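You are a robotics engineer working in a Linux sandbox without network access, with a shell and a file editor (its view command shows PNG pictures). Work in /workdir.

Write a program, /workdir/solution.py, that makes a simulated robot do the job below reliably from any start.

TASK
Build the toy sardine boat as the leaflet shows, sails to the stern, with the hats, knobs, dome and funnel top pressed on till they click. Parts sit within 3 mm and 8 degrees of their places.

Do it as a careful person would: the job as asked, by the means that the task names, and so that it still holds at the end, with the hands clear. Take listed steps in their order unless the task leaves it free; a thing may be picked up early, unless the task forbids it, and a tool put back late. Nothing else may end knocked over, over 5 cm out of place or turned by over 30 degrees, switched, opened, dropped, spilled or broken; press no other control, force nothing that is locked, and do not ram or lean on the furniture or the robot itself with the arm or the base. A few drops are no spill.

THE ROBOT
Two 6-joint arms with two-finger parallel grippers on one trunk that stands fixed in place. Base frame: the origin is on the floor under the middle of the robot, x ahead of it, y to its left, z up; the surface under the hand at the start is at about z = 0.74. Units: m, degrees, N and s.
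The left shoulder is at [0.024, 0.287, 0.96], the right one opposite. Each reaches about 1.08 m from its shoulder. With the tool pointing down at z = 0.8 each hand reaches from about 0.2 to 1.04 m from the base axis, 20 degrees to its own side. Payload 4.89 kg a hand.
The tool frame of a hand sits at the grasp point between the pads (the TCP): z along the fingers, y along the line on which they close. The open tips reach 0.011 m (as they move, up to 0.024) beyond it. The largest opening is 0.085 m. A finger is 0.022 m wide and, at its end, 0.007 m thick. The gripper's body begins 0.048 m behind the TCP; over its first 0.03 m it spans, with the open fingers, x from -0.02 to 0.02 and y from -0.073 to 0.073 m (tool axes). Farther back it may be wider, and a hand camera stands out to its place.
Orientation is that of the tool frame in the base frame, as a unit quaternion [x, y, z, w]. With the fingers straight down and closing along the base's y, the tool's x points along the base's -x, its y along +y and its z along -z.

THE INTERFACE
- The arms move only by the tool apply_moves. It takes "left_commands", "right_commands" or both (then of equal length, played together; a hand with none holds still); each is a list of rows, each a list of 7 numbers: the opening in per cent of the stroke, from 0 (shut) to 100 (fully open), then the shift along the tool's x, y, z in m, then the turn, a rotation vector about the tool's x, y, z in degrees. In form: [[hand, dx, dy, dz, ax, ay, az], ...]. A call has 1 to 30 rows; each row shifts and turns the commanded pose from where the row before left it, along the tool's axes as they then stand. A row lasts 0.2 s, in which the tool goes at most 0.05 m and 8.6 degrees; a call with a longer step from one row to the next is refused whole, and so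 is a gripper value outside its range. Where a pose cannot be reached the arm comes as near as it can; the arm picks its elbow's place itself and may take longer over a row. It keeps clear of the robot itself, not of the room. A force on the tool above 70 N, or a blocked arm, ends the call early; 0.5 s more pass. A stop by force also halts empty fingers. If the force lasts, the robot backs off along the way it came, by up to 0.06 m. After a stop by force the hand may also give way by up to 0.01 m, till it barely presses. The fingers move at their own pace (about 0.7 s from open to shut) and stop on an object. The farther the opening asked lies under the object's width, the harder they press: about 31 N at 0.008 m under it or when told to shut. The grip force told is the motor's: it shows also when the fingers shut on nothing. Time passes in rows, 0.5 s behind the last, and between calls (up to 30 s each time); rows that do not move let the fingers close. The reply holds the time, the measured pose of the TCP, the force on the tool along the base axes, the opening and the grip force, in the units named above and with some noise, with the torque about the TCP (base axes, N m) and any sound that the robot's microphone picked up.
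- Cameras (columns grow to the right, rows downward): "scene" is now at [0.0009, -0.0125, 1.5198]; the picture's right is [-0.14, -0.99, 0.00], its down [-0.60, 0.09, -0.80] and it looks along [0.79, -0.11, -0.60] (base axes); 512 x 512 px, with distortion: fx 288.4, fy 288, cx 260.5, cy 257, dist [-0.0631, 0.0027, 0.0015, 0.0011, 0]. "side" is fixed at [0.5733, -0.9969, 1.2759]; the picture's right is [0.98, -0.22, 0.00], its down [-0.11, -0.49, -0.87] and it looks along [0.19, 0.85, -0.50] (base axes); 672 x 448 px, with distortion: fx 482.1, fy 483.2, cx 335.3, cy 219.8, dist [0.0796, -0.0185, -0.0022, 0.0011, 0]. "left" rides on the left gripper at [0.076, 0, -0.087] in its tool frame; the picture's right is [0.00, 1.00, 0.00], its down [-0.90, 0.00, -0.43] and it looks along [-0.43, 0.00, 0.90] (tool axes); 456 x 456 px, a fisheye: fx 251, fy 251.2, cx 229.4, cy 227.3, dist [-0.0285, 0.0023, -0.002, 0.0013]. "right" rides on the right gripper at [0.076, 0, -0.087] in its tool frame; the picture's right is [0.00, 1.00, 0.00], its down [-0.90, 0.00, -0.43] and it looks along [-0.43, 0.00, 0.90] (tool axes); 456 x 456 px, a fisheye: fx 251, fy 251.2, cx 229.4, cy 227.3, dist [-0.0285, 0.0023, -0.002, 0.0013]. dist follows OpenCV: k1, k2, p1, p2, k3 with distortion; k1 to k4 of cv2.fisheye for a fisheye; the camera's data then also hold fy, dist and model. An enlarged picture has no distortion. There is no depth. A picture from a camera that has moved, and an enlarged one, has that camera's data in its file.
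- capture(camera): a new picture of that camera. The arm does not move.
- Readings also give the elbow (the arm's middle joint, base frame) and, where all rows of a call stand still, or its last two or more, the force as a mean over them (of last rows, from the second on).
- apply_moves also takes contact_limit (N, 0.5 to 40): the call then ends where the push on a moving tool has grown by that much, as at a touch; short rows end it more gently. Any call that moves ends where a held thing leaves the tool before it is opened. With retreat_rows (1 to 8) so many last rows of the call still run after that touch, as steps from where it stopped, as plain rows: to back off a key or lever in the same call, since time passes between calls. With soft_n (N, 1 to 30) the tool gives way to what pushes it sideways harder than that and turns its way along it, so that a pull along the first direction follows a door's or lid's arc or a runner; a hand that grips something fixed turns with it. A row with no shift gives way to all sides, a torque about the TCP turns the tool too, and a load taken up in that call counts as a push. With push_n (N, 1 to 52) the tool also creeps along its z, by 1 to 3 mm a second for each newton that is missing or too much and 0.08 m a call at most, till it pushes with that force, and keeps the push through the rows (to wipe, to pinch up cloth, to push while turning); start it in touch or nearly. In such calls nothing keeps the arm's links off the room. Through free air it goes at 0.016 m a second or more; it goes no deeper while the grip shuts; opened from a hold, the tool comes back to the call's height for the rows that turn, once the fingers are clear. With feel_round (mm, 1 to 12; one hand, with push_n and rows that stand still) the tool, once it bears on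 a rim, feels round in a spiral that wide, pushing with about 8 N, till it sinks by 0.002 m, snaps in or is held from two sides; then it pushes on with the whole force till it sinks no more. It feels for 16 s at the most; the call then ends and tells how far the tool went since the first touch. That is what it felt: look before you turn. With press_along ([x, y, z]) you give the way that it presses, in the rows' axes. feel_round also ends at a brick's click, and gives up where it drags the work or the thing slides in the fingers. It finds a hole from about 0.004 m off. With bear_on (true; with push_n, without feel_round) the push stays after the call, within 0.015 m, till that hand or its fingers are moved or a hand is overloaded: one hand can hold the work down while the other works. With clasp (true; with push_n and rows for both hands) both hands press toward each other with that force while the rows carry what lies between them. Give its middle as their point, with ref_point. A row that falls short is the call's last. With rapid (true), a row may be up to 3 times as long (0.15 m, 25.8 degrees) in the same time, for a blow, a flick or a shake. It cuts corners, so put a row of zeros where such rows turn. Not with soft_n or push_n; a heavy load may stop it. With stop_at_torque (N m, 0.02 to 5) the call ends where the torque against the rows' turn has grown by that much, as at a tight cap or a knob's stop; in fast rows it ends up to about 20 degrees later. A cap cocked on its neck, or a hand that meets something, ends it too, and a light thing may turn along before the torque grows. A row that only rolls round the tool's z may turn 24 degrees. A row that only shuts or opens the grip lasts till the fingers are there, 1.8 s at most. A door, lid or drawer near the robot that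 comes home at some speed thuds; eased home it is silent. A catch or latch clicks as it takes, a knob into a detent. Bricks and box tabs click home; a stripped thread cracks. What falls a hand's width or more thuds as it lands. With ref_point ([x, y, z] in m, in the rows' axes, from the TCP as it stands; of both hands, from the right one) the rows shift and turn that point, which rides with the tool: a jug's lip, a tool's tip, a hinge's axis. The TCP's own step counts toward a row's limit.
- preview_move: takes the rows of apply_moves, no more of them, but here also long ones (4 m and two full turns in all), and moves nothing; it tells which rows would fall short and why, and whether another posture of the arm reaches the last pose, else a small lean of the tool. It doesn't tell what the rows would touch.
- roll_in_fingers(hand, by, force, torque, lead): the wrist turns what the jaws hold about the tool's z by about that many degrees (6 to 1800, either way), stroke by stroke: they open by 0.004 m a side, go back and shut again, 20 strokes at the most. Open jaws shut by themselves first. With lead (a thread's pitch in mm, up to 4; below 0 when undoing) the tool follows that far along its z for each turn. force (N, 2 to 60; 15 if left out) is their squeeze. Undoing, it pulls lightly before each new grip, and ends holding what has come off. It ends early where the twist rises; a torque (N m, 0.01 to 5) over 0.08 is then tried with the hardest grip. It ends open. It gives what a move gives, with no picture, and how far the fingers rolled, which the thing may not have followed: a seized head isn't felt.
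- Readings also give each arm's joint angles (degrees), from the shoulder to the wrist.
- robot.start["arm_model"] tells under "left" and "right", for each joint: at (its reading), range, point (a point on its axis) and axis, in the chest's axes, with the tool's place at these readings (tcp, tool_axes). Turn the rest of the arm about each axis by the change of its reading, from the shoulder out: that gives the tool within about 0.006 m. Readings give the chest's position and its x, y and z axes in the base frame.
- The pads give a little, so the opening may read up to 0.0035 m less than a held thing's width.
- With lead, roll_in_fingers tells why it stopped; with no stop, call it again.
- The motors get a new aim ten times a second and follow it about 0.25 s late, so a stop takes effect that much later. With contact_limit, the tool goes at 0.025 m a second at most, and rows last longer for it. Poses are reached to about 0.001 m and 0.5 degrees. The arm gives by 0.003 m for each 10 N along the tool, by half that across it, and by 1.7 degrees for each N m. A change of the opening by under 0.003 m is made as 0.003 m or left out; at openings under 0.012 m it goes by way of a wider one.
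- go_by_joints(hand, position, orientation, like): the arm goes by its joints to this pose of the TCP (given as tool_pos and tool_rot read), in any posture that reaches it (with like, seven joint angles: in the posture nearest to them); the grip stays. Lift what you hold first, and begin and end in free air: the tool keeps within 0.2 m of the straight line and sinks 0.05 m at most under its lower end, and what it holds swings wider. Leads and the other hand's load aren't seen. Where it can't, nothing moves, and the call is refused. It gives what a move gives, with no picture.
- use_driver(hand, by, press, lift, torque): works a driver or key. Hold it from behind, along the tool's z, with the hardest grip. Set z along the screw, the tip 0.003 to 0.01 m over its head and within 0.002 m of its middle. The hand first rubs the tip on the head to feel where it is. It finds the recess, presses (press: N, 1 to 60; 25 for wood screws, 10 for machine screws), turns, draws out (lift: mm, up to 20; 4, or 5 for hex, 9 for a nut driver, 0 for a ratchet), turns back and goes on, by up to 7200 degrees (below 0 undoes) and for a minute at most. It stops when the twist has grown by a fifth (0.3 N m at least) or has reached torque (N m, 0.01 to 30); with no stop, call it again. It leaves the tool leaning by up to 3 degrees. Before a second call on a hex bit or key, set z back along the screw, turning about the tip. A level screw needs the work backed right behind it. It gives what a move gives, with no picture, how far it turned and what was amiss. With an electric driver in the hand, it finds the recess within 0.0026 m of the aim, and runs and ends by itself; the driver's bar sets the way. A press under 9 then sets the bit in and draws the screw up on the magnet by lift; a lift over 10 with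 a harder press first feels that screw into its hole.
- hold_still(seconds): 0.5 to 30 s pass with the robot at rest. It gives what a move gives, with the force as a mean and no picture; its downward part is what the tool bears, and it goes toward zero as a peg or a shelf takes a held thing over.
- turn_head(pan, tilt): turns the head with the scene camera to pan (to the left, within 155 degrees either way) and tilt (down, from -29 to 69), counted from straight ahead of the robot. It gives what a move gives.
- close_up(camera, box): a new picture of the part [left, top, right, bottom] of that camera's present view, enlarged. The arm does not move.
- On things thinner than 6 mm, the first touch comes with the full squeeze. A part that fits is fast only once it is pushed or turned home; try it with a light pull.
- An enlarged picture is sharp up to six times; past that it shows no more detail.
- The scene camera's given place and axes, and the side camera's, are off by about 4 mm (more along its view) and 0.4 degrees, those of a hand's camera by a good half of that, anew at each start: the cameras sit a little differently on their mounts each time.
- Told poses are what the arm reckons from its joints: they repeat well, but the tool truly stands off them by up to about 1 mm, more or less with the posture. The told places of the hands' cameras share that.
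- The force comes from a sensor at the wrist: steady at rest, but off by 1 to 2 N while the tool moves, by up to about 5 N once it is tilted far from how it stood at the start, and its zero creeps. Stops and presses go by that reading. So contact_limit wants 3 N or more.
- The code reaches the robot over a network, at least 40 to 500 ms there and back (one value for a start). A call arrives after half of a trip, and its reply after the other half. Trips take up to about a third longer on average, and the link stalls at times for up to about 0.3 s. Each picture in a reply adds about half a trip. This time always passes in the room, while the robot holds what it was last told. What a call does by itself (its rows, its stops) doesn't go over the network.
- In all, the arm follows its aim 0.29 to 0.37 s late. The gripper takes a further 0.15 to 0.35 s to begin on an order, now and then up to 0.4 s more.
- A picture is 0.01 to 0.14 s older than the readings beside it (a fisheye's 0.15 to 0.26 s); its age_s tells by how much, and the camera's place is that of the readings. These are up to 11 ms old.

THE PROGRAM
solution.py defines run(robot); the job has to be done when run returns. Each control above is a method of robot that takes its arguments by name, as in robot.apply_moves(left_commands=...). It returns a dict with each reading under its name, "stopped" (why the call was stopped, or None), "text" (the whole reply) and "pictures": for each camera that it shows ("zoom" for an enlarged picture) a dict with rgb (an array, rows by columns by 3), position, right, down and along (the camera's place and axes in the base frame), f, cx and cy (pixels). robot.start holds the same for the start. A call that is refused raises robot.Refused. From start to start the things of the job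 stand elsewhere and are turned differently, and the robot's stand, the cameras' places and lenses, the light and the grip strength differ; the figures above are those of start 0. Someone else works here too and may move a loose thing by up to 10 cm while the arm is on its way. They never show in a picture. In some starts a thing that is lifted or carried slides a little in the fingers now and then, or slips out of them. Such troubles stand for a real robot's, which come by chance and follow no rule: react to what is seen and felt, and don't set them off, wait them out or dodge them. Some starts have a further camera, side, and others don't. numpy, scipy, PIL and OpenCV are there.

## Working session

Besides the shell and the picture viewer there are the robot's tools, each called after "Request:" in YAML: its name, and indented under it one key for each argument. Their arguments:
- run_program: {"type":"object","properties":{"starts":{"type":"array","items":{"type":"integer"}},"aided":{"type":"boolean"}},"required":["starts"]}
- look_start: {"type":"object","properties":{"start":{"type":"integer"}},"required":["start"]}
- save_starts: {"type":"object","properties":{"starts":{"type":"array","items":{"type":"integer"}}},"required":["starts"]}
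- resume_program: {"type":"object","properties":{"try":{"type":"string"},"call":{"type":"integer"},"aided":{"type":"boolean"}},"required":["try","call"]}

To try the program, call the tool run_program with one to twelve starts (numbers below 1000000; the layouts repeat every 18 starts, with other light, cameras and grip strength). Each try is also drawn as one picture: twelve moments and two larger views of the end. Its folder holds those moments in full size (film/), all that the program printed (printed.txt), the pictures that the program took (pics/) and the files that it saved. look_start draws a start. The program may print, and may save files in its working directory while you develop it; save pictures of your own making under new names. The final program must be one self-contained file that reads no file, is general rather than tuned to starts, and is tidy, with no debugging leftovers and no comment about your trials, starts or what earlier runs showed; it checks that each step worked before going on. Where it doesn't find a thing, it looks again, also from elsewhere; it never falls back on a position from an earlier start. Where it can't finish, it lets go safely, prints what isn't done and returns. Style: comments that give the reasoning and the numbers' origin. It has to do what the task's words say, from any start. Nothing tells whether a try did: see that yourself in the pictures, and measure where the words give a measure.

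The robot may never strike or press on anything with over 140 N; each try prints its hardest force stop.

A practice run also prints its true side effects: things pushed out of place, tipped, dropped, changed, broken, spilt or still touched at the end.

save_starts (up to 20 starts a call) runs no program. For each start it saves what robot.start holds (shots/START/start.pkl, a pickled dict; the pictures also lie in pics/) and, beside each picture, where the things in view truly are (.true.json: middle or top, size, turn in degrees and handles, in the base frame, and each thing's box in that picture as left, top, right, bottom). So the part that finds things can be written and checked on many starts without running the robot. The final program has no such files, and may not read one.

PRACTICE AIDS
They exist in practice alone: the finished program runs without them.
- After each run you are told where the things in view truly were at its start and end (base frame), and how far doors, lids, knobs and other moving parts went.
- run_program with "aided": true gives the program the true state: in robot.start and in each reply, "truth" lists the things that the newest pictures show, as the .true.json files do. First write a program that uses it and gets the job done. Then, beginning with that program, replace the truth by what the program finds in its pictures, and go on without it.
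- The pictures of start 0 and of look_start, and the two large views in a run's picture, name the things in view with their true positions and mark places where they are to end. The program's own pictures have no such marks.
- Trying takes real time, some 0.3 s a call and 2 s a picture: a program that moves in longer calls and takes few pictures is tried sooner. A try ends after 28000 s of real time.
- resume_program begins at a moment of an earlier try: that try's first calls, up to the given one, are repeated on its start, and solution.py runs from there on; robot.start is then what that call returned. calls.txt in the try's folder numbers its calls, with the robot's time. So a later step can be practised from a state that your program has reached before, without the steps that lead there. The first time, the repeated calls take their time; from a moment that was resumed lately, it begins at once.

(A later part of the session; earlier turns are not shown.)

View /workdir/v/a.png

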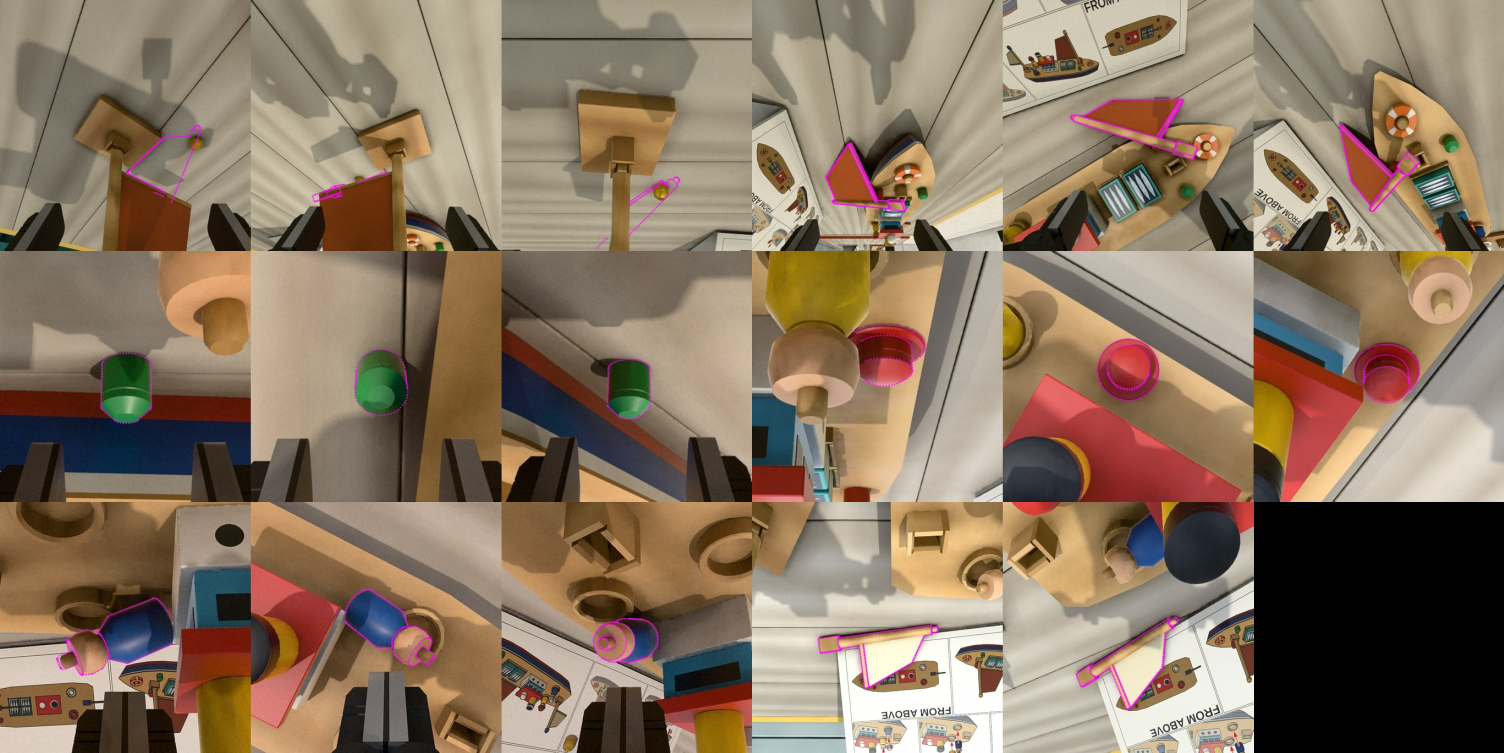

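```bash
cd /workdir; ls; wc -l src/*.py; cat mk.sh; cat dev.py
```

```text
ba.py
dev.py
dims.py
e1.py
e2.py
e3.py
e4.py
e5.py
e6.py
e7.py
e8.py
feas.py
feas2.py
fitdev.py
gba.py
hb.py
hb2.py
hfit.py
hullG.json
hullfit.py
hullviews.pkl
kin0.py
lib0.py
lib1.py
lib2.py
mk.sh
mont.py
o1.txt
o2.txt
ov.py
padfit.py
pics
prof.py
prof_load.py
rect.py
runs
shots
solution.py
src
src_old17
src_old19
src_old23
start0
stats1.py
stats2.py
stats3.py
stats4.py
stats5.py
summ.py
summ.txt
survey_lib.py
t1.py
t10.py
t2.py
t3.py
t4.py
t5.py
t6.py
t7.py
t8.py
t9.py
v
x1.py
x2.py
x3.py
x4.py
   292 src/a_geom.py
   184 src/b_kit.py
   158 src/c_reach.py
   225 src/d_fit.py
   152 src/e_find.py
   247 src/f_plan.py
   153 src/g_arm.py
   229 src/h_bench.py
   333 src/i_hands.py
   171 src/j_job.py
   146 src/z_debug.py
  2290 total
#!/bin/bash
# mk.sh [final | state.pkl [extra.py]]
cd /workdir
if [ "$1" = final ]; then cat src/[a-y]_*.py > solution.py; else cat src/[a-z]_*.py > solution.py
 for f in "$@"; do case $f in *.pkl) echo "STATE = '$(base64 -w0 $f)'" >> solution.py;; *.py) cat $f >> solution.py;; esac; done
fi
python3 -c "import ast;ast.parse(open('solution.py').read())" && wc -l solution.py
import glob as _g
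for _f in sorted(_g.glob('/workdir/src/[a-y]_*.py')): exec(compile(open(_f).read(),_f,'exec'))
from PIL import Image
import pickle, json, time, sys
np.set_printoptions(precision=2,suppress=True,linewidth=170)
def sheet(ims,cols,out='/workdir/v/a.png'):
    h=max(i.shape[0] for i in ims); w=max(i.shape[1] for i in ims)
    W=np.zeros((h*((len(ims)+cols-1)//cols),w*cols,3),np.uint8)
    for k,i in enumerate(ims): W[k//cols*h:k//cols*h+i.shape[0],k%cols*w:k%cols*w+i.shape[1]]=i
    Image.fromarray(W).save(out)
NAMES={'boat cabin':'cabin','boat wheelhouse':'wheelhouse','wheelhouse roof':'roof','boat funnel':'funnel','red boat lamp':'red lamp','green boat lamp':'green lamp','boat lifebuoy':'lifebuoy','toy skipper':'skipper','toy deckhand':'deckhand'}
def truth(s):
    th={}
    for f in _g.glob(f'/workdir/shots/{s%18}/pics/*.true.json'):
        for t in json.load(open(f))['things']: th[(t['name'],tuple(t['centre']))]=t
    hull=Thing('hull',HULL,'wood',360); parts=kit(hull); by={p.name:p for p in parts}; blocks=['aft sardine block','fore sardine block']
    for t in th.values():
        n=NAMES.get(t['name'],t['name']); T=level(*t['centre'][:2],TABLE,t['yaw'])
        if n=='boat hull': hull.T=shifted(T,(0,0,.042)); continue
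        if n=='sardine block': n=blocks.pop(0)
        p=by[n]
        if p.holder: p.holder.T=T@pose((0.0243 if 'miz' in n else .0502,0,0)); T=shifted(p.holder.T,(0,0,PLATE))
        p.T=T
    return hull,parts
def overlay(pic,items,k=1):
    im=cv2.resize(pic.rgb,None,fx=k,fy=k,interpolation=cv2.INTER_CUBIC)
    for j,(thing,T) in enumerate(items):
        P,uv,n=edges_seen(pic,thing,T)
        for p in uv: cv2.circle(im,tuple(np.round(((p+0.5)*k-0.5)*16).astype(int)),12,((255,0,255),(0,255,255),(0,255,0))[j%3],-1,cv2.LINE_AA,4)
    return im
D6=np.array([1e3,1e3,1e3,57.296,57.296,57.296])
def load_state(path):
    S=pickle.load(open(path,'rb')); b=Job.__new__(Job); b.arms={}; b.hull,b.leaflet=Thing('hull',HULL,'wood',360),Thing('leaflet',LEAFLET,None); b.parts=kit(b.hull); b.sails=[p for p in b.parts if p.holder]
    for t in [b.hull,b.leaflet,*b.parts,*(s.holder for s in b.sails)]: t.T=S['T'].get(t.name) if 'T' in S else S.get(t.name)
    for p in b.parts: p.placed=p.name in S.get('placed',())
    b.top=S["top"]; b.head_correction=S.get("head"); b.by={p.name:p for p in b.parts}; return b
def load_fit(run,n):
    D=pickle.load(open(_g.glob(f'/workdir/runs/{run}*')[0]+f'/f{n:03d}.pkl','rb')); pics=[]
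    for d in D['pics']:
        p=Picture.__new__(Picture); p.rgb=cv2.imdecode(d['rgb'],1); p.size=np.array(p.rgb.shape[1::-1]); p.f,p.centre,p.T,p.told=d['f'],d['centre'],d['T'],d['told']; p.lens=p.k=p.lab=None; p.directions={}; p.screens=[]; p.named=d['screens']; pics.append(p)
    return pics,D
def world():
    hull=Thing('hull',HULL,'wood',360); parts=kit(hull)
    by={t.name:t for t in [hull,Thing('leaflet',LEAFLET,None),*parts,*(p.holder for p in parts if p.holder)]}
    return by
def load_full(run,n,opening=85):
    pics,D=load_fit(run,n); by=world()
    for p in pics:
        p.screens=[(fingers(opening) if nm=='fingers' else by[nm],T) for nm,T in p.named if nm=='fingers' or nm in by]
        for t,T in p.screens: t.T=T
    part=by[D['name']]; part.T=D['prior']
    return pics,part,by,D
import re
def cases(run):
    """(name, state call, fit number, tilt, support) for each examine of a run"""
    out=[]
    for l in open(_g.glob(f'/workdir/runs/{run}*')[0]+'/log.txt'):
        if m:=re.match(r'== (.*) call (\d+)',l): name,call=m[1],int(m[2])
        if 'examine' in l: out.append((name,call,int(l.split()[-1][1:]),int(re.search(r'tilt (\d+)',l)[1]),sorted(map(float,re.search(r's= \[([^]]*)\]',l)[1].split()))[-2]))
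    return out
def load_case(run,n):
    name,call=next(c[:2] for c in cases(run) if c[2]==n)
    b=load_state(_g.glob(f'/workdir/runs/{run}*')[0]+f'/state{call}.pkl'); p=b.by[name]; p.T=load_fit(run,n)[1]['T']
    drops=np.array([TABLE]+[f.z for f in b.floors()])-p.corners()[:,2].min()
    if np.abs(drops).min()<2.5*MM: p.T=raised(p.T,drops[np.abs(drops).argmin()])
    return b,p
```

```bash
cd /workdir; cat src/j_job.py
```

```text
# ---------------------------------------------------------------------------
# Building the boat
# ---------------------------------------------------------------------------

AWKWARD = 6.5  # above this cost, a transfer is worth splitting into two easy ones
PATIENCE = 10  # goes at one part before giving up; standing it up or gripping it anew takes one too


def standing(part, place):
    """A stand-in for the part as it will be at a place."""
    stand_in = copy.copy(part)
    stand_in.T = place.host.T @ place.seat
    return stand_in


def attempt(step, *arguments):
    """Do a step and tell whether it went through. Whatever stops it, the robot has to go on or let go."""
    try:
        step(*arguments)
    except Exception as trouble:
        print(f'Setback: {trouble}.')
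        return False
    return True


class Job(Hands):
    def free_spots(self, part, things):
        """Up to five bare spots on the table for a part, the handiest first."""
        goal = part.seat() if part.place.host is self.hull else self.hull.T
        spots = np.stack(np.meshgrid(np.arange(0.5, 0.85, 0.02), np.arange(-0.7, 0.7, 0.02)), axis=-1).reshape(-1, 2)
        spots = spots[depth_in(self.top, spots) > 0.035]
        feet = np.vstack([apply(thing.T, thing.shape.edges[::4, :3])[:, :2] for thing in things])
        free = np.array([norm(feet - spot).min() for spot in spots]) - norm(part.shape.corners()[:, :2]).max()
        # Room for the fingers counts most; then nearness to both shoulders and to the part's place.
        cost = -np.minimum(free, 0.05) * 10 + spots[:, 0] + 0.5 * np.abs(spots[:, 1] - goal[1, 3] / 2)
        chosen = []
        for spot in spots[free > 0.02][np.argsort(cost[free > 0.02])]:
            if len(chosen) < 5 and all(norm(spot - other) > 0.08 for other in chosen):
                chosen.append(spot)
        return chosen

    def stopovers(self, part, things):
        """Places where a part could stand and wait to be gripped anew."""
        if part.holder:
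            return [Place(sail.holder, level(0, 0, PLATE, yaw), 20 * MM) for sail in self.sails for yaw in (0, 180)
                    if (sail is part or sail.placed) and sail.holder.T is not None]
        return [Place(BARE_TABLE, level(x, y, TABLE, yaw), 0)
                for x, y in self.free_spots(part, things) for yaw in range(0, part.period or 1, 30)]

    def relay(self, part, place, now, then, limit=np.inf):
        """The transfer to a stopover, among the things `now`, from which the part can go on among those `then`."""
        stops, now, then, best = self.stopovers(part, now), Relief(now), Relief(then), None
        for stop in stops if within_reach(part, now) else ():
            first, transfer = direct(part, part.T, stop, now)
            onward = direct(part, stop.host.T @ stop.seat, place, then)[0] if first < limit else np.inf
            if onward < limit:
                best, limit = transfer, max(first, onward) - 0.5
                if limit < 3:
                    break
        return best

    def carry(self, part, transfer):
        self.pick(part, transfer)
        self.put(self.arms[transfer.side], transfer.place)

    def fetch(self, part, place, stand_ins):
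        """Bring a part to where it can go on from among the stand-ins; first turn a sail away if that is in the way."""
        sails = [sail for sail in self.sails if sail is not part and sail.T is not None and sail in self.loose()]
        for sail, stop in [(None, None)] + [(sail, stop) for sail in sails for stop in self.stopovers(sail, [])]:
            aside = sail and not sail.astray and direct(sail, sail.T, stop, Relief(self.things(sail)))[1]
            now = [standing(sail, stop) if thing is sail else thing for thing in self.things(part)]
            transfer = (aside or not sail) and self.relay(part, place, now, [stand_ins.get(t, t) for t in now])
            if transfer:
                if sail:
                    self.carry(sail, aside)
                return self.carry(part, transfer)

    def fetch_early(self):
        """Go through the build in thought, and fetch now what the growing boat would put out of reach."""
        aboard = {}
        for part in self.parts:
            place = part.place._replace(host=aboard.get(part.place.host, part.place.host))
            then = [aboard.get(thing, thing) for thing in self.things(part)]
            if not (part.placed or part.astray or part.T is None or direct(part, part.T, place, Relief(then))[1]
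                    or self.relay(part, place, then, then)):
                self.fetch(part, place, aboard)
            aboard[part] = standing(part, place)

    def found_home(self, part):
        """Examine a part that went astray; tell whether it is on its seat after all, or could be pressed onto it."""
        arm = self.examine(part)
        off = part.T[:3, 3] - part.seat()[:3, 3]
        arm.clicked = False
        return (norm(off[:2]) < 9 * MM and abs(off[2]) < min(part.place.depth, 8 * MM) and tilt_of(part.T) < 8
                and self.make_sure(arm, part, raised(part.T, -off[2]), max(0.0, off[2])))

    def advance(self, part):
        """Take a part to its place, or a step toward that: onto its feet, or to a stopover."""
        if part.T is None:
            part.astray = True
            raise Setback(f'the {part.name} is not to be seen')
        if part.astray and self.found_home(part):
            return
        things = self.things(part)
        relief = Relief(things)
        if part.askew():
            sockets = [part.place] + self.stopovers(part, things) if part.holder else []
            _, transfer = first_free(part, rightings(part, self.free_spots(part, things), sockets, relief), relief)
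        else:
            cost, transfer = direct(part, part.T, part.place, relief)
            if cost > AWKWARD:
                transfer = self.relay(part, part.place, things, things, cost - 1) or transfer
        if transfer is None:
            raise Setback(f'no grip takes the {part.name} on from where it is')
        self.carry(part, transfer)

    def set_down(self, arm):
        """Put what is in a hand where it can be taken anew: upright if it can be, else as it hangs in the fingers."""
        part, things = arm.part, self.things(arm.part)
        spots, ways = self.free_spots(part, things), sorted(set_downs(part, arm.hold, arm.grip.width))
        askew = (place for _, pitch, _, tilt in ways for place in table_places(part, arm.hold, pitch, tilt, spots))
        for place in itertools.chain(self.stopovers(part, things), askew):
            if self.approach(arm, place) is not None:
                return self.put(arm, place)
        raise Setback(f'there is no place to set the {part.name} down')

    def empty_hands(self):
        reading = self.robot.hold_still(seconds=1)  # jaws that have lost a part need this long to shut
        for arm in self.arms.values():
            arm.read(reading)
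            arm.resync()
            part = arm.part
            if part and arm.opening < 2:
                part.T = arm.part = None
            elif part:
                arm.grip = arm.grip._replace(width=arm.opening, tilt=0)
                if not attempt(self.set_down, arm) and arm.part:
                    self.let_go(arm)
                part.astray = True

    def take_stock(self):
        self.empty_hands()
        if self.head_correction is None:
            self.calibrate()
        self.survey()
        self.fetch_early()

    def build(self):
        """Fit the parts in the leaflet's order. After any setback, trust nothing and take stock again."""
        goes, in_order = collections.Counter(), False
        while self.loose() and goes[self.loose()[0]] < PATIENCE:
            part = self.loose()[0]
            goes[part] += 1
            in_order = (in_order or attempt(self.take_stock)) and attempt(self.advance, part)

    def stand_clear(self):
        self.empty_hands()
        self.park(*self.arms.values())


def run(robot):
    job = Job(robot)
    job.build()
    if not any(attempt(job.stand_clear) for _ in range(3)):
        print('Not done: the hands could not be taken clear of the table.')
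    if job.loose():
        print('Not done, these parts are not on the boat:', ', '.join(part.name for part in job.loose()))
    else:
        print('The boat is built.')
```

```bash
cd /workdir; cat src/f_plan.py; cat src/b_kit.py
```

```text
# ---------------------------------------------------------------------------
# Planning grips and routes
# ---------------------------------------------------------------------------

PLAY, RELEASE = 10, 5  # mm by which the jaws are wider than a part when they come to it and when they leave it
HOVER = 10 * MM  # a part waits this far above its peg or socket while the camera checks the two
PARKED = {side: aim(mirror * (0.42, 0.6, 1.0), 0) for side, mirror in MIRROR.items()}  # out of the head's view
PITCHES = (0, -15, 15, -25, 25, -35, 35, -45, 45, 55)
CRAMPED = {16: 0, 8: 0.3, 4: 1.2, 2: 4}  # the cost of each margin, in the units of a grip's cost
# The arm, its grip, its poses at both ends, the part's pose in the tool frame, how far the jaws turn it, and its goal.
Transfer = collections.namedtuple('Transfer', 'side grip pick put hold twist place')


def headroom(part, grip):
    """How far above its grip the hand looks at a part: the fingertips stay 15 mm over it."""
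    return (grip.rise or part.shape.corners()[:, 2].max() - grip.low * MM) + 15 * MM


def gape(grip, twist):
    """The opening with which the jaws come to a part; about 0.6 mm more for each degree that it lies askew."""
    return min(STROKE, grip.width + PLAY + 0.6 * abs(twist))


def landing(place, grip):
    """The part's pose in its host's frame when it is let go; a tilted one stands on an edge."""
    return place.seat @ pose(grip.width / 2 * MM * abs(np.sin(np.radians(grip.tilt))) * UP, turn('x', grip.tilt))


@functools.cache
def holds(shape, grip):
    """The tool's poses in a part's frame for this grip, by pitch, at which only the pads touch the part."""
    part = Thing('', shape, None)
    part.T = level(0.8, 0, TABLE + 0.1)
    own, (tips, rest) = Relief([part]), hand_points(round(grip.width + RELEASE))
    poses = {pitch: grip_pose(grip.heading, pitch, grip.width, grip.low, grip.offset) for pitch in PITCHES}
    return {pitch: G for pitch, G in poses.items()
            if own.clears(apply(part.T @ G, tips), 1, 0.5) and own.clears(apply(part.T @ G, rest), 1, 2)}


def cheapest_first(options, work_out, slack=0.0):
    """Yield (cost, result) in rising order, working out no more of the (least cost, option) pairs than needed."""
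    found, order = [], itertools.count()
    for least, option in sorted(options, key=lambda item: item[0]) + [(np.inf, None)]:
        while found and found[0][0] <= least + slack:
            yield heapq.heappop(found)[::2]
        for extra, result in work_out(option) if least < np.inf else ():
            heapq.heappush(found, (least + extra, next(order), result))


def stances(relief, side, part, T, G, opening, lift, leeway=0):
    """Yield (cost, tool pose) for the ways to stand at G on a part at T, or on its like turned about its axis."""
    def strain(q):
        # A stretched elbow, a flat wrist and a wound-up roll leave little scope for corrections.
        return np.exp((JOINT_LOW[2] - q[2]) / 8) + ((q[4] - 90) / 70) ** 4 + 0.6 * (q[5] / 168) ** 2

    def with_room(tool):
        margin = relief.room(side, tool, opening, leeway)
        return [(CRAMPED[margin], tool)] if margin else []

    tools = [T @ level(0, 0, 0, yaw) @ G for yaw in range(0, 360, part.period or 15)]
    angles = [joints(side, raised(tool, lift), leeway) for tool in tools]
    return cheapest_first([(strain(q), tool) for q, tool in zip(angles, tools) if q is not None], with_room)


def transfers(part, start, place, relief):
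    """Yield (cost, transfer) for the ways to take a part from start to a place in one grip."""
    def with_arms(option):
        grip, G, twist = option
        begin, goal = start @ level(0, 0, 0, twist), place.host.T @ landing(place, grip)
        for side in MIRROR:
            pick = next(stances(relief, side, part, begin, G, gape(grip, twist), headroom(part, grip)), None)
            put = pick and next(stances(relief, side, part, goal, G, grip.width + RELEASE, place.depth + HOVER), None)
            if put:
                yield pick[0] + put[0], Transfer(side, grip, pick[1], put[1], inverse(G), twist, place)

    def effort(pitch, G):
        # A camera that looks straight down a mast cannot tell where its foot is.
        slant = np.degrees(np.arccos(unit((G @ MOUNT)[:3, 3])[2]))
        return abs(pitch) / 18 + max(0, pitch - 30) / 20 + (max(0, 25 - slant) / 5 if part.holder else 0)

    # A box that no grip reaches squarely is gripped askew; the jaws turn it as they shut.
    twists = (0, -15, 15) if part.period == 180 and not place.depth else (0,)
    return cheapest_first([(grip.cost + effort(pitch, G) + abs(twist) / 3, (grip, G, twist))
                           for grip in part.grips for pitch, G in holds(part.shape, grip).items() for twist in twists],
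                          with_arms, slack=0.5)


def within_reach(part, relief):
    """Whether any grip takes the part where it stands."""
    return any(any(transfers(part, part.T, Place(BARE_TABLE, part.T @ level(0, 0, 0, yaw), 0), relief))
               for yaw in ((0, -15, 15) if part.period == 180 else (0,)))


def blend(side, A, B):
    """The joint angles on the way from A to B when all joints turn evenly, about 12 mm or 2.5 degrees apart."""
    a, b = joints(side, A, np.inf), joints(side, B, np.inf)
    return np.linspace(a, b, int(max(norm(B[:3, 3] - A[:3, 3]) / 0.012, np.abs(b - a).max() / 2.5)) + 2)


def route(relief, side, A, B, opening, part=None, hold=None):
    """The corner poses of a short free way from A to B, or None. The way straight up from both is taken as free.

    The hand may carry a part, at the pose `hold` in the tool frame.
    """
    load = [apply(hold, part.shape.edges[::5, :3])] if part else []
    points = np.vstack([P[::2] for P in hand_points(round(opening))] + load)

    def free(P, Q, margin):
        angles = blend(side, P, Q)
        for i in np.argsort(np.arange(len(angles)) % 4, kind='stable'):
            T, arm = posture(side, angles[i])
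            if not (relief.clears(apply(T, points), margin) and relief.clears(arm, max(margin, 8))):
                return False
        return True

    def exits(T, margin):
        """Ways out: up as far as needed or as the arm can, then maybe up and back toward the shoulder."""
        back = unit((ARM_BASE * MIRROR[side] - T[:3, 3]) * (1, 1, 0))
        ways = []
        for height in (0, 0.01, 0.02, 0.04, 0.06, 0.09, 0.12, 0.16, 0.2, 0.25, 0.3):
            top = raised(T, height)
            if height and joints(side, top, 3) is None:
                break
            for away, up in ((0, 0), (0.06, 0.04), (0.12, 0.1), (0.2, 0.05)):
                out = shifted(top, away * back + up * UP)
                if joints(side, out, 3) is not None and free(top, out, margin):
                    ways.append((height + 1.5 * away + up, top, out))
        return ways

    for margin in (16, 8, 4, 2):
        pairs = itertools.product(exits(A, margin), exits(B, margin))
        for a, b in sorted(pairs, key=lambda pair: pair[0][0] + pair[1][0]):
            if free(a[2], b[2], margin):
                return [a[1], a[2], b[2], b[1], B]
    return None


def first_free(part, ways, relief):
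    """The first of the (cost, transfer) pairs for which both routes are free; (inf, None) if there is none."""
    for cost, way in itertools.islice(ways, 8):
        above, over = raised(way.pick, headroom(part, way.grip)), raised(way.put, way.place.depth + HOVER)
        if (route(relief, way.side, above, over, way.grip.width, part, way.hold)
                and route(relief, way.side, PARKED[way.side], above, gape(way.grip, way.twist))):
            return cost, way
    return np.inf, None


def direct(part, start, place, relief):
    return first_free(part, transfers(part, start, place, relief), relief)


# ---------------------------------------------------------------------------
# Planning to stand a fallen part up
# ---------------------------------------------------------------------------

LEANS = (-58, 45)  # the pitches between which the gripper's body and the camera keep off the table


def pinches(part):
    """The (cost, point, axis, width) for the lines along which the pads can close on a part; points in its frame."""
    P, (x, y, z) = part.shape.corners() / MM, part.T[:3, :3].T
    size, radii = np.ptp(P, axis=0), norm(P[:, :2])
    if part.period == 180:
        return [((abs(u) + abs(w)) / 15, np.roll((0, u), i).tolist() + [size[2] / 2 + w], axis, size[i])
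                for i, axis in enumerate((x, y))
                for u in np.array([-1, 0, 1]) * (size[1 - i] / 2 - 8) for w in {0, size[2] / 2 - 4, 4 - size[2] / 2}]
    # A round section is taken along a level line, or along any if it is nearly level itself.
    hints = [turn('z', a)[0] for a in range(0, 180, 30)] if abs(z[2]) > 0.9 else [UP]
    across = [unit(np.cross(z, hint)) for hint in hints]
    if part.holder:
        foot = [(0, (0, 0, 12), x, 16), (0, (0, 0, 12), y, 6)]
        return foot + [(0, (0, 0, size[2] - 10), axis, 10) for axis in across]
    widest = P[radii > radii.max() - 0.1, 2]
    waist, play = (widest.max() + widest.min()) / 2, max(0, np.ptp(widest) / 2 - 4)
    return [(abs(w) / 15, (0, 0, waist + w), axis, 2 * radii.max()) for axis in across for w in {0, play, -play}]


def fallen_holds(part):
    """Yield (grip, tool pose) for the ways to take a part as it lies."""
    own, top = Relief([part]), part.corners()[:, 2].max()
    for (cost, point, axis, width), sign in itertools.product(pinches(part), (1, -1)):
        if abs(axis[2]) > 0.6:
            continue
        x, point = unit(np.cross(UP, sign * axis)), np.array(point)
        upon = pose(apply(part.T, point * MM), np.column_stack([x, sign * axis, np.cross(x, sign * axis)]))
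        grip = Grip(0, 0, width, point[2], rise=top - upon[2, 3] + 7 * MM)
        tips, rest = hand_points(round(gape(grip, 0)))
        # The line may lie anywhere across the 22 mm of the pads, and 3 or 7 mm in from their tips.
        for pitch, aside, depth in itertools.product((*LEANS, *range(-45, 31, 15)), (-7, -3.5, 0, 3.5, 7), (3, 7)):
            tool = upon @ pose(R=turn('y', -pitch)) @ pose(np.array([aside, 0, depth - tip_reach(width)]) * MM)
            if own.clears(apply(tool, tips), 1, 0.5) and own.clears(apply(tool, rest), 1, 2):
                yield grip._replace(cost=cost + (abs(aside) + 7 - depth) / 10 + 3 * abs(axis[2])), tool


def set_downs(part, hold, width):
    """Yield (cost, pitch, drop, tilt) for the ways to set a held part down on the table, standing if it can."""
    P = part.shape.corners()
    # A part falls back onto its base while its middle is inside the base's edge.
    topple = np.degrees(np.arctan2(np.ptp(P[:, :2], axis=0).min(), 0.9 * np.ptp(P[:, 2])))
    square_on = np.degrees(np.arctan2(-hold[0, 2], -hold[2, 2]))  # the pitch at which it would be upright
    for tilt in (90,) if part.holder else (*range(0, int(topple) + 10, 5), 90, 180):
        pitch = square_on - np.sign(square_on) * tilt
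        if LEANS[0] <= pitch <= LEANS[1] + 1:
            tool = aim((0, 0, 0), 0, pitch)
            lowest = apply(tool, np.array(finger_solids(width)[0]) * MM)[:, 2].min() - 1.5 * MM
            drop = max(0, apply(tool @ hold, P)[:, 2].min() - lowest)
            if drop < 10 * MM:
                risk = 10 + tilt / 9 if tilt >= 90 else tilt / 10 + max(0, tilt + 15 - topple) / 2
                yield drop / (3 * MM) + risk, pitch, drop, tilt


def table_places(part, hold, pitch, tilt, spots):
    """The places on the table for a part held so. One left lying has its top toward the robot, handy to grip."""
    for (x, y), heading in itertools.product(spots, (0, 30, -30, 60, -60, 90, -90, 120, -120, 150, -150)):
        T = aim((0, 0, 0), heading, pitch) @ hold
        if tilt != 90 or T[0, 2] < -0.8:
            yield Place(BARE_TABLE, shifted(T, (x, y, TABLE) - footing(apply(T, part.shape.corners()))), 0)


def rightings(part, spots, sockets, relief):
    """Yield (cost, transfer) for the ways to take a fallen part to one of the sockets, or else to one of the spots."""
    @functools.cache
    def takes(side, index):
        grip, tool = grips[index]
        return (joints(side, raised(tool, headroom(part, grip))) is not None
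                and relief.room(side, tool, gape(grip, 0)))

    def with_arms(option):
        index, pitch, drop, tilt = option
        grip, tool = grips[index]
        hold = inverse(tool) @ part.T
        for side in (side for side in MIRROR if takes(side, index)):
            for place in sockets if pitch is None else table_places(part, hold, pitch, tilt, spots):
                put = raised(place.host.T @ place.seat, drop) @ inverse(hold)
                margin = (joints(side, raised(put, place.depth + HOVER)) is not None
                          and relief.room(side, put, grip.width + RELEASE))
                if margin:
                    way = Transfer(side, grip, tool, put, hold, 0, place)
                    yield CRAMPED[margin] + CRAMPED[takes(side, index)], way
                    break

    grips, into_socket = list(fallen_holds(part)), [(0, None, 0, 0)] * bool(sockets)
    return cheapest_first([(grip.cost + cost, (index, *how)) for index, (grip, tool) in enumerate(grips)
                           for cost, *how in [*into_socket, *set_downs(part, inverse(tool) @ part.T, grip.width)]],
                          with_arms, slack=0.5)


# ---------------------------------------------------------------------------
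# The kit. Measures are in mm, taken from close-ups of the parts. A part's
# frame lies in the middle of its underside; the hull's lies on the deck, with
# x to the bow and y to port.
# ---------------------------------------------------------------------------

TABLE = 0.74
DECK = TABLE + 42 * MM
PLATE = 12 * MM  # thickness of the holders in which the sails stand


def hull_shape():
    shape = Shape(2.0)
    port = [(-200, 46), (-185, 56), (-140, 62), (50, 62), (100, 56), (140, 43), (175, 23), (200, 3)]
    outline = np.array([(x, -y, 0) for x, y in port] + [(x, y, 0) for x, y in port[::-1]], float)
    # The deck's near edge is wood on wood beside painted stripes, so it counts only as an outline.
    for a, b in zip(outline, np.roll(outline, -1, axis=0)):
        shape.line(a, b, UP, unit(np.cross(unit(b - a), UP) - 0.3 * UP), crease=False)
    shape.solid(np.vstack([outline, outline * (0.9, 0.75, 1) - 42 * UP]))
    for x in (-178, 100):
        shape.box(24.4, 14.4, 0, 20, (x, 0))
    for side in (-1, 1):
        shape.lathe([(14.7, 0), (14.7, 7.5)], (-134, 33 * side))
        shape.lathe([(2.85, 0), (2.85, 11), (2.2, 12)], (96, 38 * side))
    for x, top in ((-79, 88), (-41, 65)):
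        shape.lathe([(3.9, 0), (3.9, top - 1.2), (3, top)], (x, 0))
    for x in (11.5, 48.5):
        shape.rectangle(34.2, 54.2, 7, (x, 0))  # where the tray's walls begin to slope into a cell
    return shape.box(74.2, 57.2, 0, 7, (30, 0)).lathe([(5.85, 0), (5.85, 12.8), (4.9, 14)], (150, 0))


def block_shape():
    # Its edges are rounded: they show only as outlines, like those of a 0.8 mm bevel.
    corners = [signs * (np.array([15, 25, 9.55]) - 0.8 * (1 - face)) + 9.55 * UP
               for face in np.eye(3) for signs in itertools.product((-1, 1), repeat=3)]
    return Shape(1.5).convex(corners, creases=False).rectangle(25, 45, 19.2)


def slab_shape(length, width, height):
    shape = Shape(1.5).box(length, width, 0, height)
    return shape.circle(4.35, height, (-19, 0)).circle(4.35, height, (19, 0))


def figure_shape():
    shape = Shape().lathe([(11, 0), (11, 21.7), (6, 29)])
    shape.lathe([(6, 29), (8.8, 33), (9.2, 38), (8, 42)], painted=False)
    return shape.lathe([(3, 42), (3, 48), (2.3, 49)], painted=False)


def sail_shape(mast, boom, peak):
    shape = Shape(2.0).box(16, 6, 0, 24, painted=False).lathe([(6, 24), (5, mast)])
    shape.lathe([(3, mast), (3, mast + 6), (2.2, mast + 7)], painted=False)
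    shape.box(boom - 5, 3, 47, 52, (-(boom + 5) / 2, 0), painted=False)
    cloth = ((-4.5, 52), (-boom, 52), (-peak, mast - 25), (-4.5, mast - 8))
    return shape.convex([(x, y, z) for x, z in cloth for y in (-1, 1)], painted=False)


def leaflet_shape():
    # An A3 board that leans back by 30 degrees; cut into strips, so that its height is known along the slope.
    shape, slope = Shape(6.0), np.array([0.5, 0, 0.866])
    ring = [(0, y, 0) + s * slope for y, s in ((-210, 0), (210, 0), (210, 300), (-210, 300))]
    for a, b in zip(ring, ring[1:] + ring[:1]):
        shape.line(a, b)
    for low in range(0, 300, 30):
        shape.solid([(x, y, 0) + s * slope for x in (0, 8) for y in (-210, 210) for s in (low, low + 30)])
    return shape


HULL, LEAFLET = hull_shape(), leaflet_shape()
HOLDER = Shape(2.0).box(80, 60, 0, 12).box(24.4, 14.4, 12, 32)
CABIN, WHEELHOUSE, ROOF = slab_shape(72, 54, 24), slab_shape(64, 48, 22), slab_shape(76, 56, 8)
FUNNEL = Shape().lathe([(11.2, 0), (11.95, 0.75), (11.95, 25.45), (11.2, 26.2)]).circle(5.35, 26.2).bore(5.35)
FUNNEL_TOP = Shape().lathe([(12.5, 0), (12.5, 10.2), (7, 11.3)]).bore(4.3)
DOME = Shape().lathe([(10, 0), (10, 11), (9.5, 15), (7.1, 19), (0.8, 22)]).bore(4.3)
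BLOCK = block_shape()
BUOY = Shape().lathe([(17, 0), (17, 8)]).circle(8.1, 8).bore(8.1)
LAMP = Shape().lathe([(8, 0), (8, 14.7), (4, 18.8)]).bore(3.6)
FIGURE = figure_shape()
HAT = Shape().lathe([(12.6, 0), (13, 0.4), (13, 0.9), (12.6, 1.3)]).lathe([(8.8, 1.3), (8.8, 9), (6, 11.1)]).bore(3.4)
KNOB = Shape().lathe([(7.5, 0), (7.5, 7.7), (7.1, 9.9), (3.4, 13.8)]).bore(3.4)
MIZZEN, MAIN = sail_shape(130, 55, 33), sail_shape(180, 105, 63)


class Thing:
    """A thing on the table, with its pose T once it has been found."""

    def __init__(self, name, shape, paint, period=0):
        self.name, self.shape, self.paint = name, shape, paint
        self.period = period  # the turn after which it looks the same; 0 if it is round
        self.T = None
        self.astray = False  # after a setback it may lie anywhere, any way up

    def corners(self):
        return apply(self.T, self.shape.corners())


BARE_TABLE = Thing('table', Shape(), None)
BARE_TABLE.T = np.eye(4)

# A way to hold a part: the tool's heading in the part's frame, the width between the pads, the height of their
# lowest corner, their offset along the heading, by how much the part is tilted when let go and, if it has
# fallen, how far it stands up between the fingers.
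Grip = collections.namedtuple('Grip', 'cost heading width low offset tilt rise', defaults=(0, 0, 0))
# Where a part can go: at `seat` in the frame of its host, sliding down by `depth` to get there.
Place = collections.namedtuple('Place', 'host seat depth')


class Part(Thing):
    def __init__(self, name, shape, paint, host, seat, depth, grips, period=0, clicks=False):
        super().__init__(name, shape, paint, period)
        self.place = Place(host, pose(np.array(seat) * MM), depth * MM)
        self.grips, self.clicks = grips, clicks
        self.holder = Thing(name + "'s holder", HOLDER, 'wood', 180) if shape in (MIZZEN, MAIN) else None
        self.reversible = shape in (CABIN, WHEELHOUSE, ROOF, FUNNEL, BUOY)  # the same upside down
        self.placed = False
        self.misses = []  # where a close look did not find it

    def seat(self):
        return self.place.host.T @ self.place.seat

    def askew(self):
        return tilt_of(self.T) > (8 if self.holder else 2)  # a mast leans by up to 3 degrees in a socket

    def ways_up(self):
        """The tilts at which it may come to rest on a flat top."""
        if self.holder:
            return [turn('x', 90), turn('x', -90)]
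        if self.period:
            return [np.eye(3), turn('x', 90), turn('y', 90)] + [turn('x', 180)] * (not self.reversible)
        return [turn('y', tilt) for tilt in ((0, 90) if self.reversible else (0, 90, 120, 150, 180))]

    def trust(self, score, T):
        return score * 0.6 ** sum(norm(T[:3, 3] - miss) < 0.025 for miss in self.misses)


def kit(hull):
    """The parts in the order of the leaflet's steps 2 to 12."""
    def across(length, width, *heights):
        return [Grip(k + abs(offset) / 10, heading, span, z, offset) for k, z in enumerate(heights)
                for heading, span, other in ((0, width, length), (90, length, width))
                for offset in (0, 11 - other / 2)]

    def around(width, *heights):
        return [Grip(k, 0, width, z) for k, z in enumerate(heights)]

    def by_masthead(mast):
        # The cloth starts 8 mm under the masthead; the pads can go lower only if they lie along it.
        return [Grip(0, 180, 10, mast - 25)] + [Grip(1, h, 10, mast - 6.5) for h in range(0, 360, 15)]

    def block(name, x):
        # The fingers have room only at a block's ends, so the hand can hardly lean to reach farther.
        # But a block still fits its shallow cell when tilted by 11 degrees, which gains 45 mm of reach.
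        tilted = [Grip(abs(tilt) / 3, 0, 50, 10, 0, tilt) for tilt in (-11, -6, 6, 11)]
        return Part(name, BLOCK, 'teal', hull, (x, 0, 0), 7, across(30, 50, 9.5) + tilted, 180)

    def figure(name, paint, y):
        return Part(name, FIGURE, paint, hull, (-134, y, 0), 7, around(22, 10, 14))

    skipper, deckhand = figure('skipper', 'blue', -33), figure('deckhand', 'yellow', 33)
    mizzen = Part('mizzen sail', MIZZEN, 'wood', hull, (-178, 0, 0), 20, by_masthead(130), 360)
    main = Part('main sail', MAIN, 'wood', hull, (100, 0, 0), 20, by_masthead(180), 360)
    return [
        Part('cabin', CABIN, 'white', hull, (-60, 0, 0), 88, across(72, 54, 8), 180),
        Part('wheelhouse', WHEELHOUSE, 'sky', hull, (-60, 0, 24), 64, across(64, 48, 6), 180),
        Part('roof', ROOF, 'red', hull, (-60, 0, 46), 42, across(76, 56, 1.5), 180),
        Part('funnel', FUNNEL, 'yellow', hull, (-79, 0, 54), 34, around(24, 10, 17)),
        Part('radar dome', DOME, 'white', hull, (-41, 0, 54), 11, around(20, 3, 6), clicks=True),
        Part('funnel top', FUNNEL_TOP, 'black', hull, (-79, 0, 80), 8, around(25, 2), clicks=True),
        block('aft sardine block', 11.5),
        block('fore sardine block', 48.5),
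        Part('lifebuoy', BUOY, 'orange', hull, (150, 0, 0), 14, around(34, 1.5)),
        Part('green lamp', LAMP, 'green', hull, (96, -38, 0), 12, around(16, 4, 8)),
        Part('red lamp', LAMP, 'red', hull, (96, 38, 0), 12, around(16, 4, 8)),
        skipper,
        deckhand,
        Part('white hat', HAT, 'white', skipper, (0, 0, 42), 7, around(17.6, 2.5), clicks=True),
        Part('red hat', HAT, 'red', deckhand, (0, 0, 42), 7, around(17.6, 2.5), clicks=True),
        mizzen,
        main,
        Part('blue knob', KNOB, 'blue', mizzen, (0, 0, 130), 7, around(15, 1.5), clicks=True),
        Part('gold knob', KNOB, 'gold', main, (0, 0, 180), 7, around(15, 1.5), clicks=True),
    ]
```

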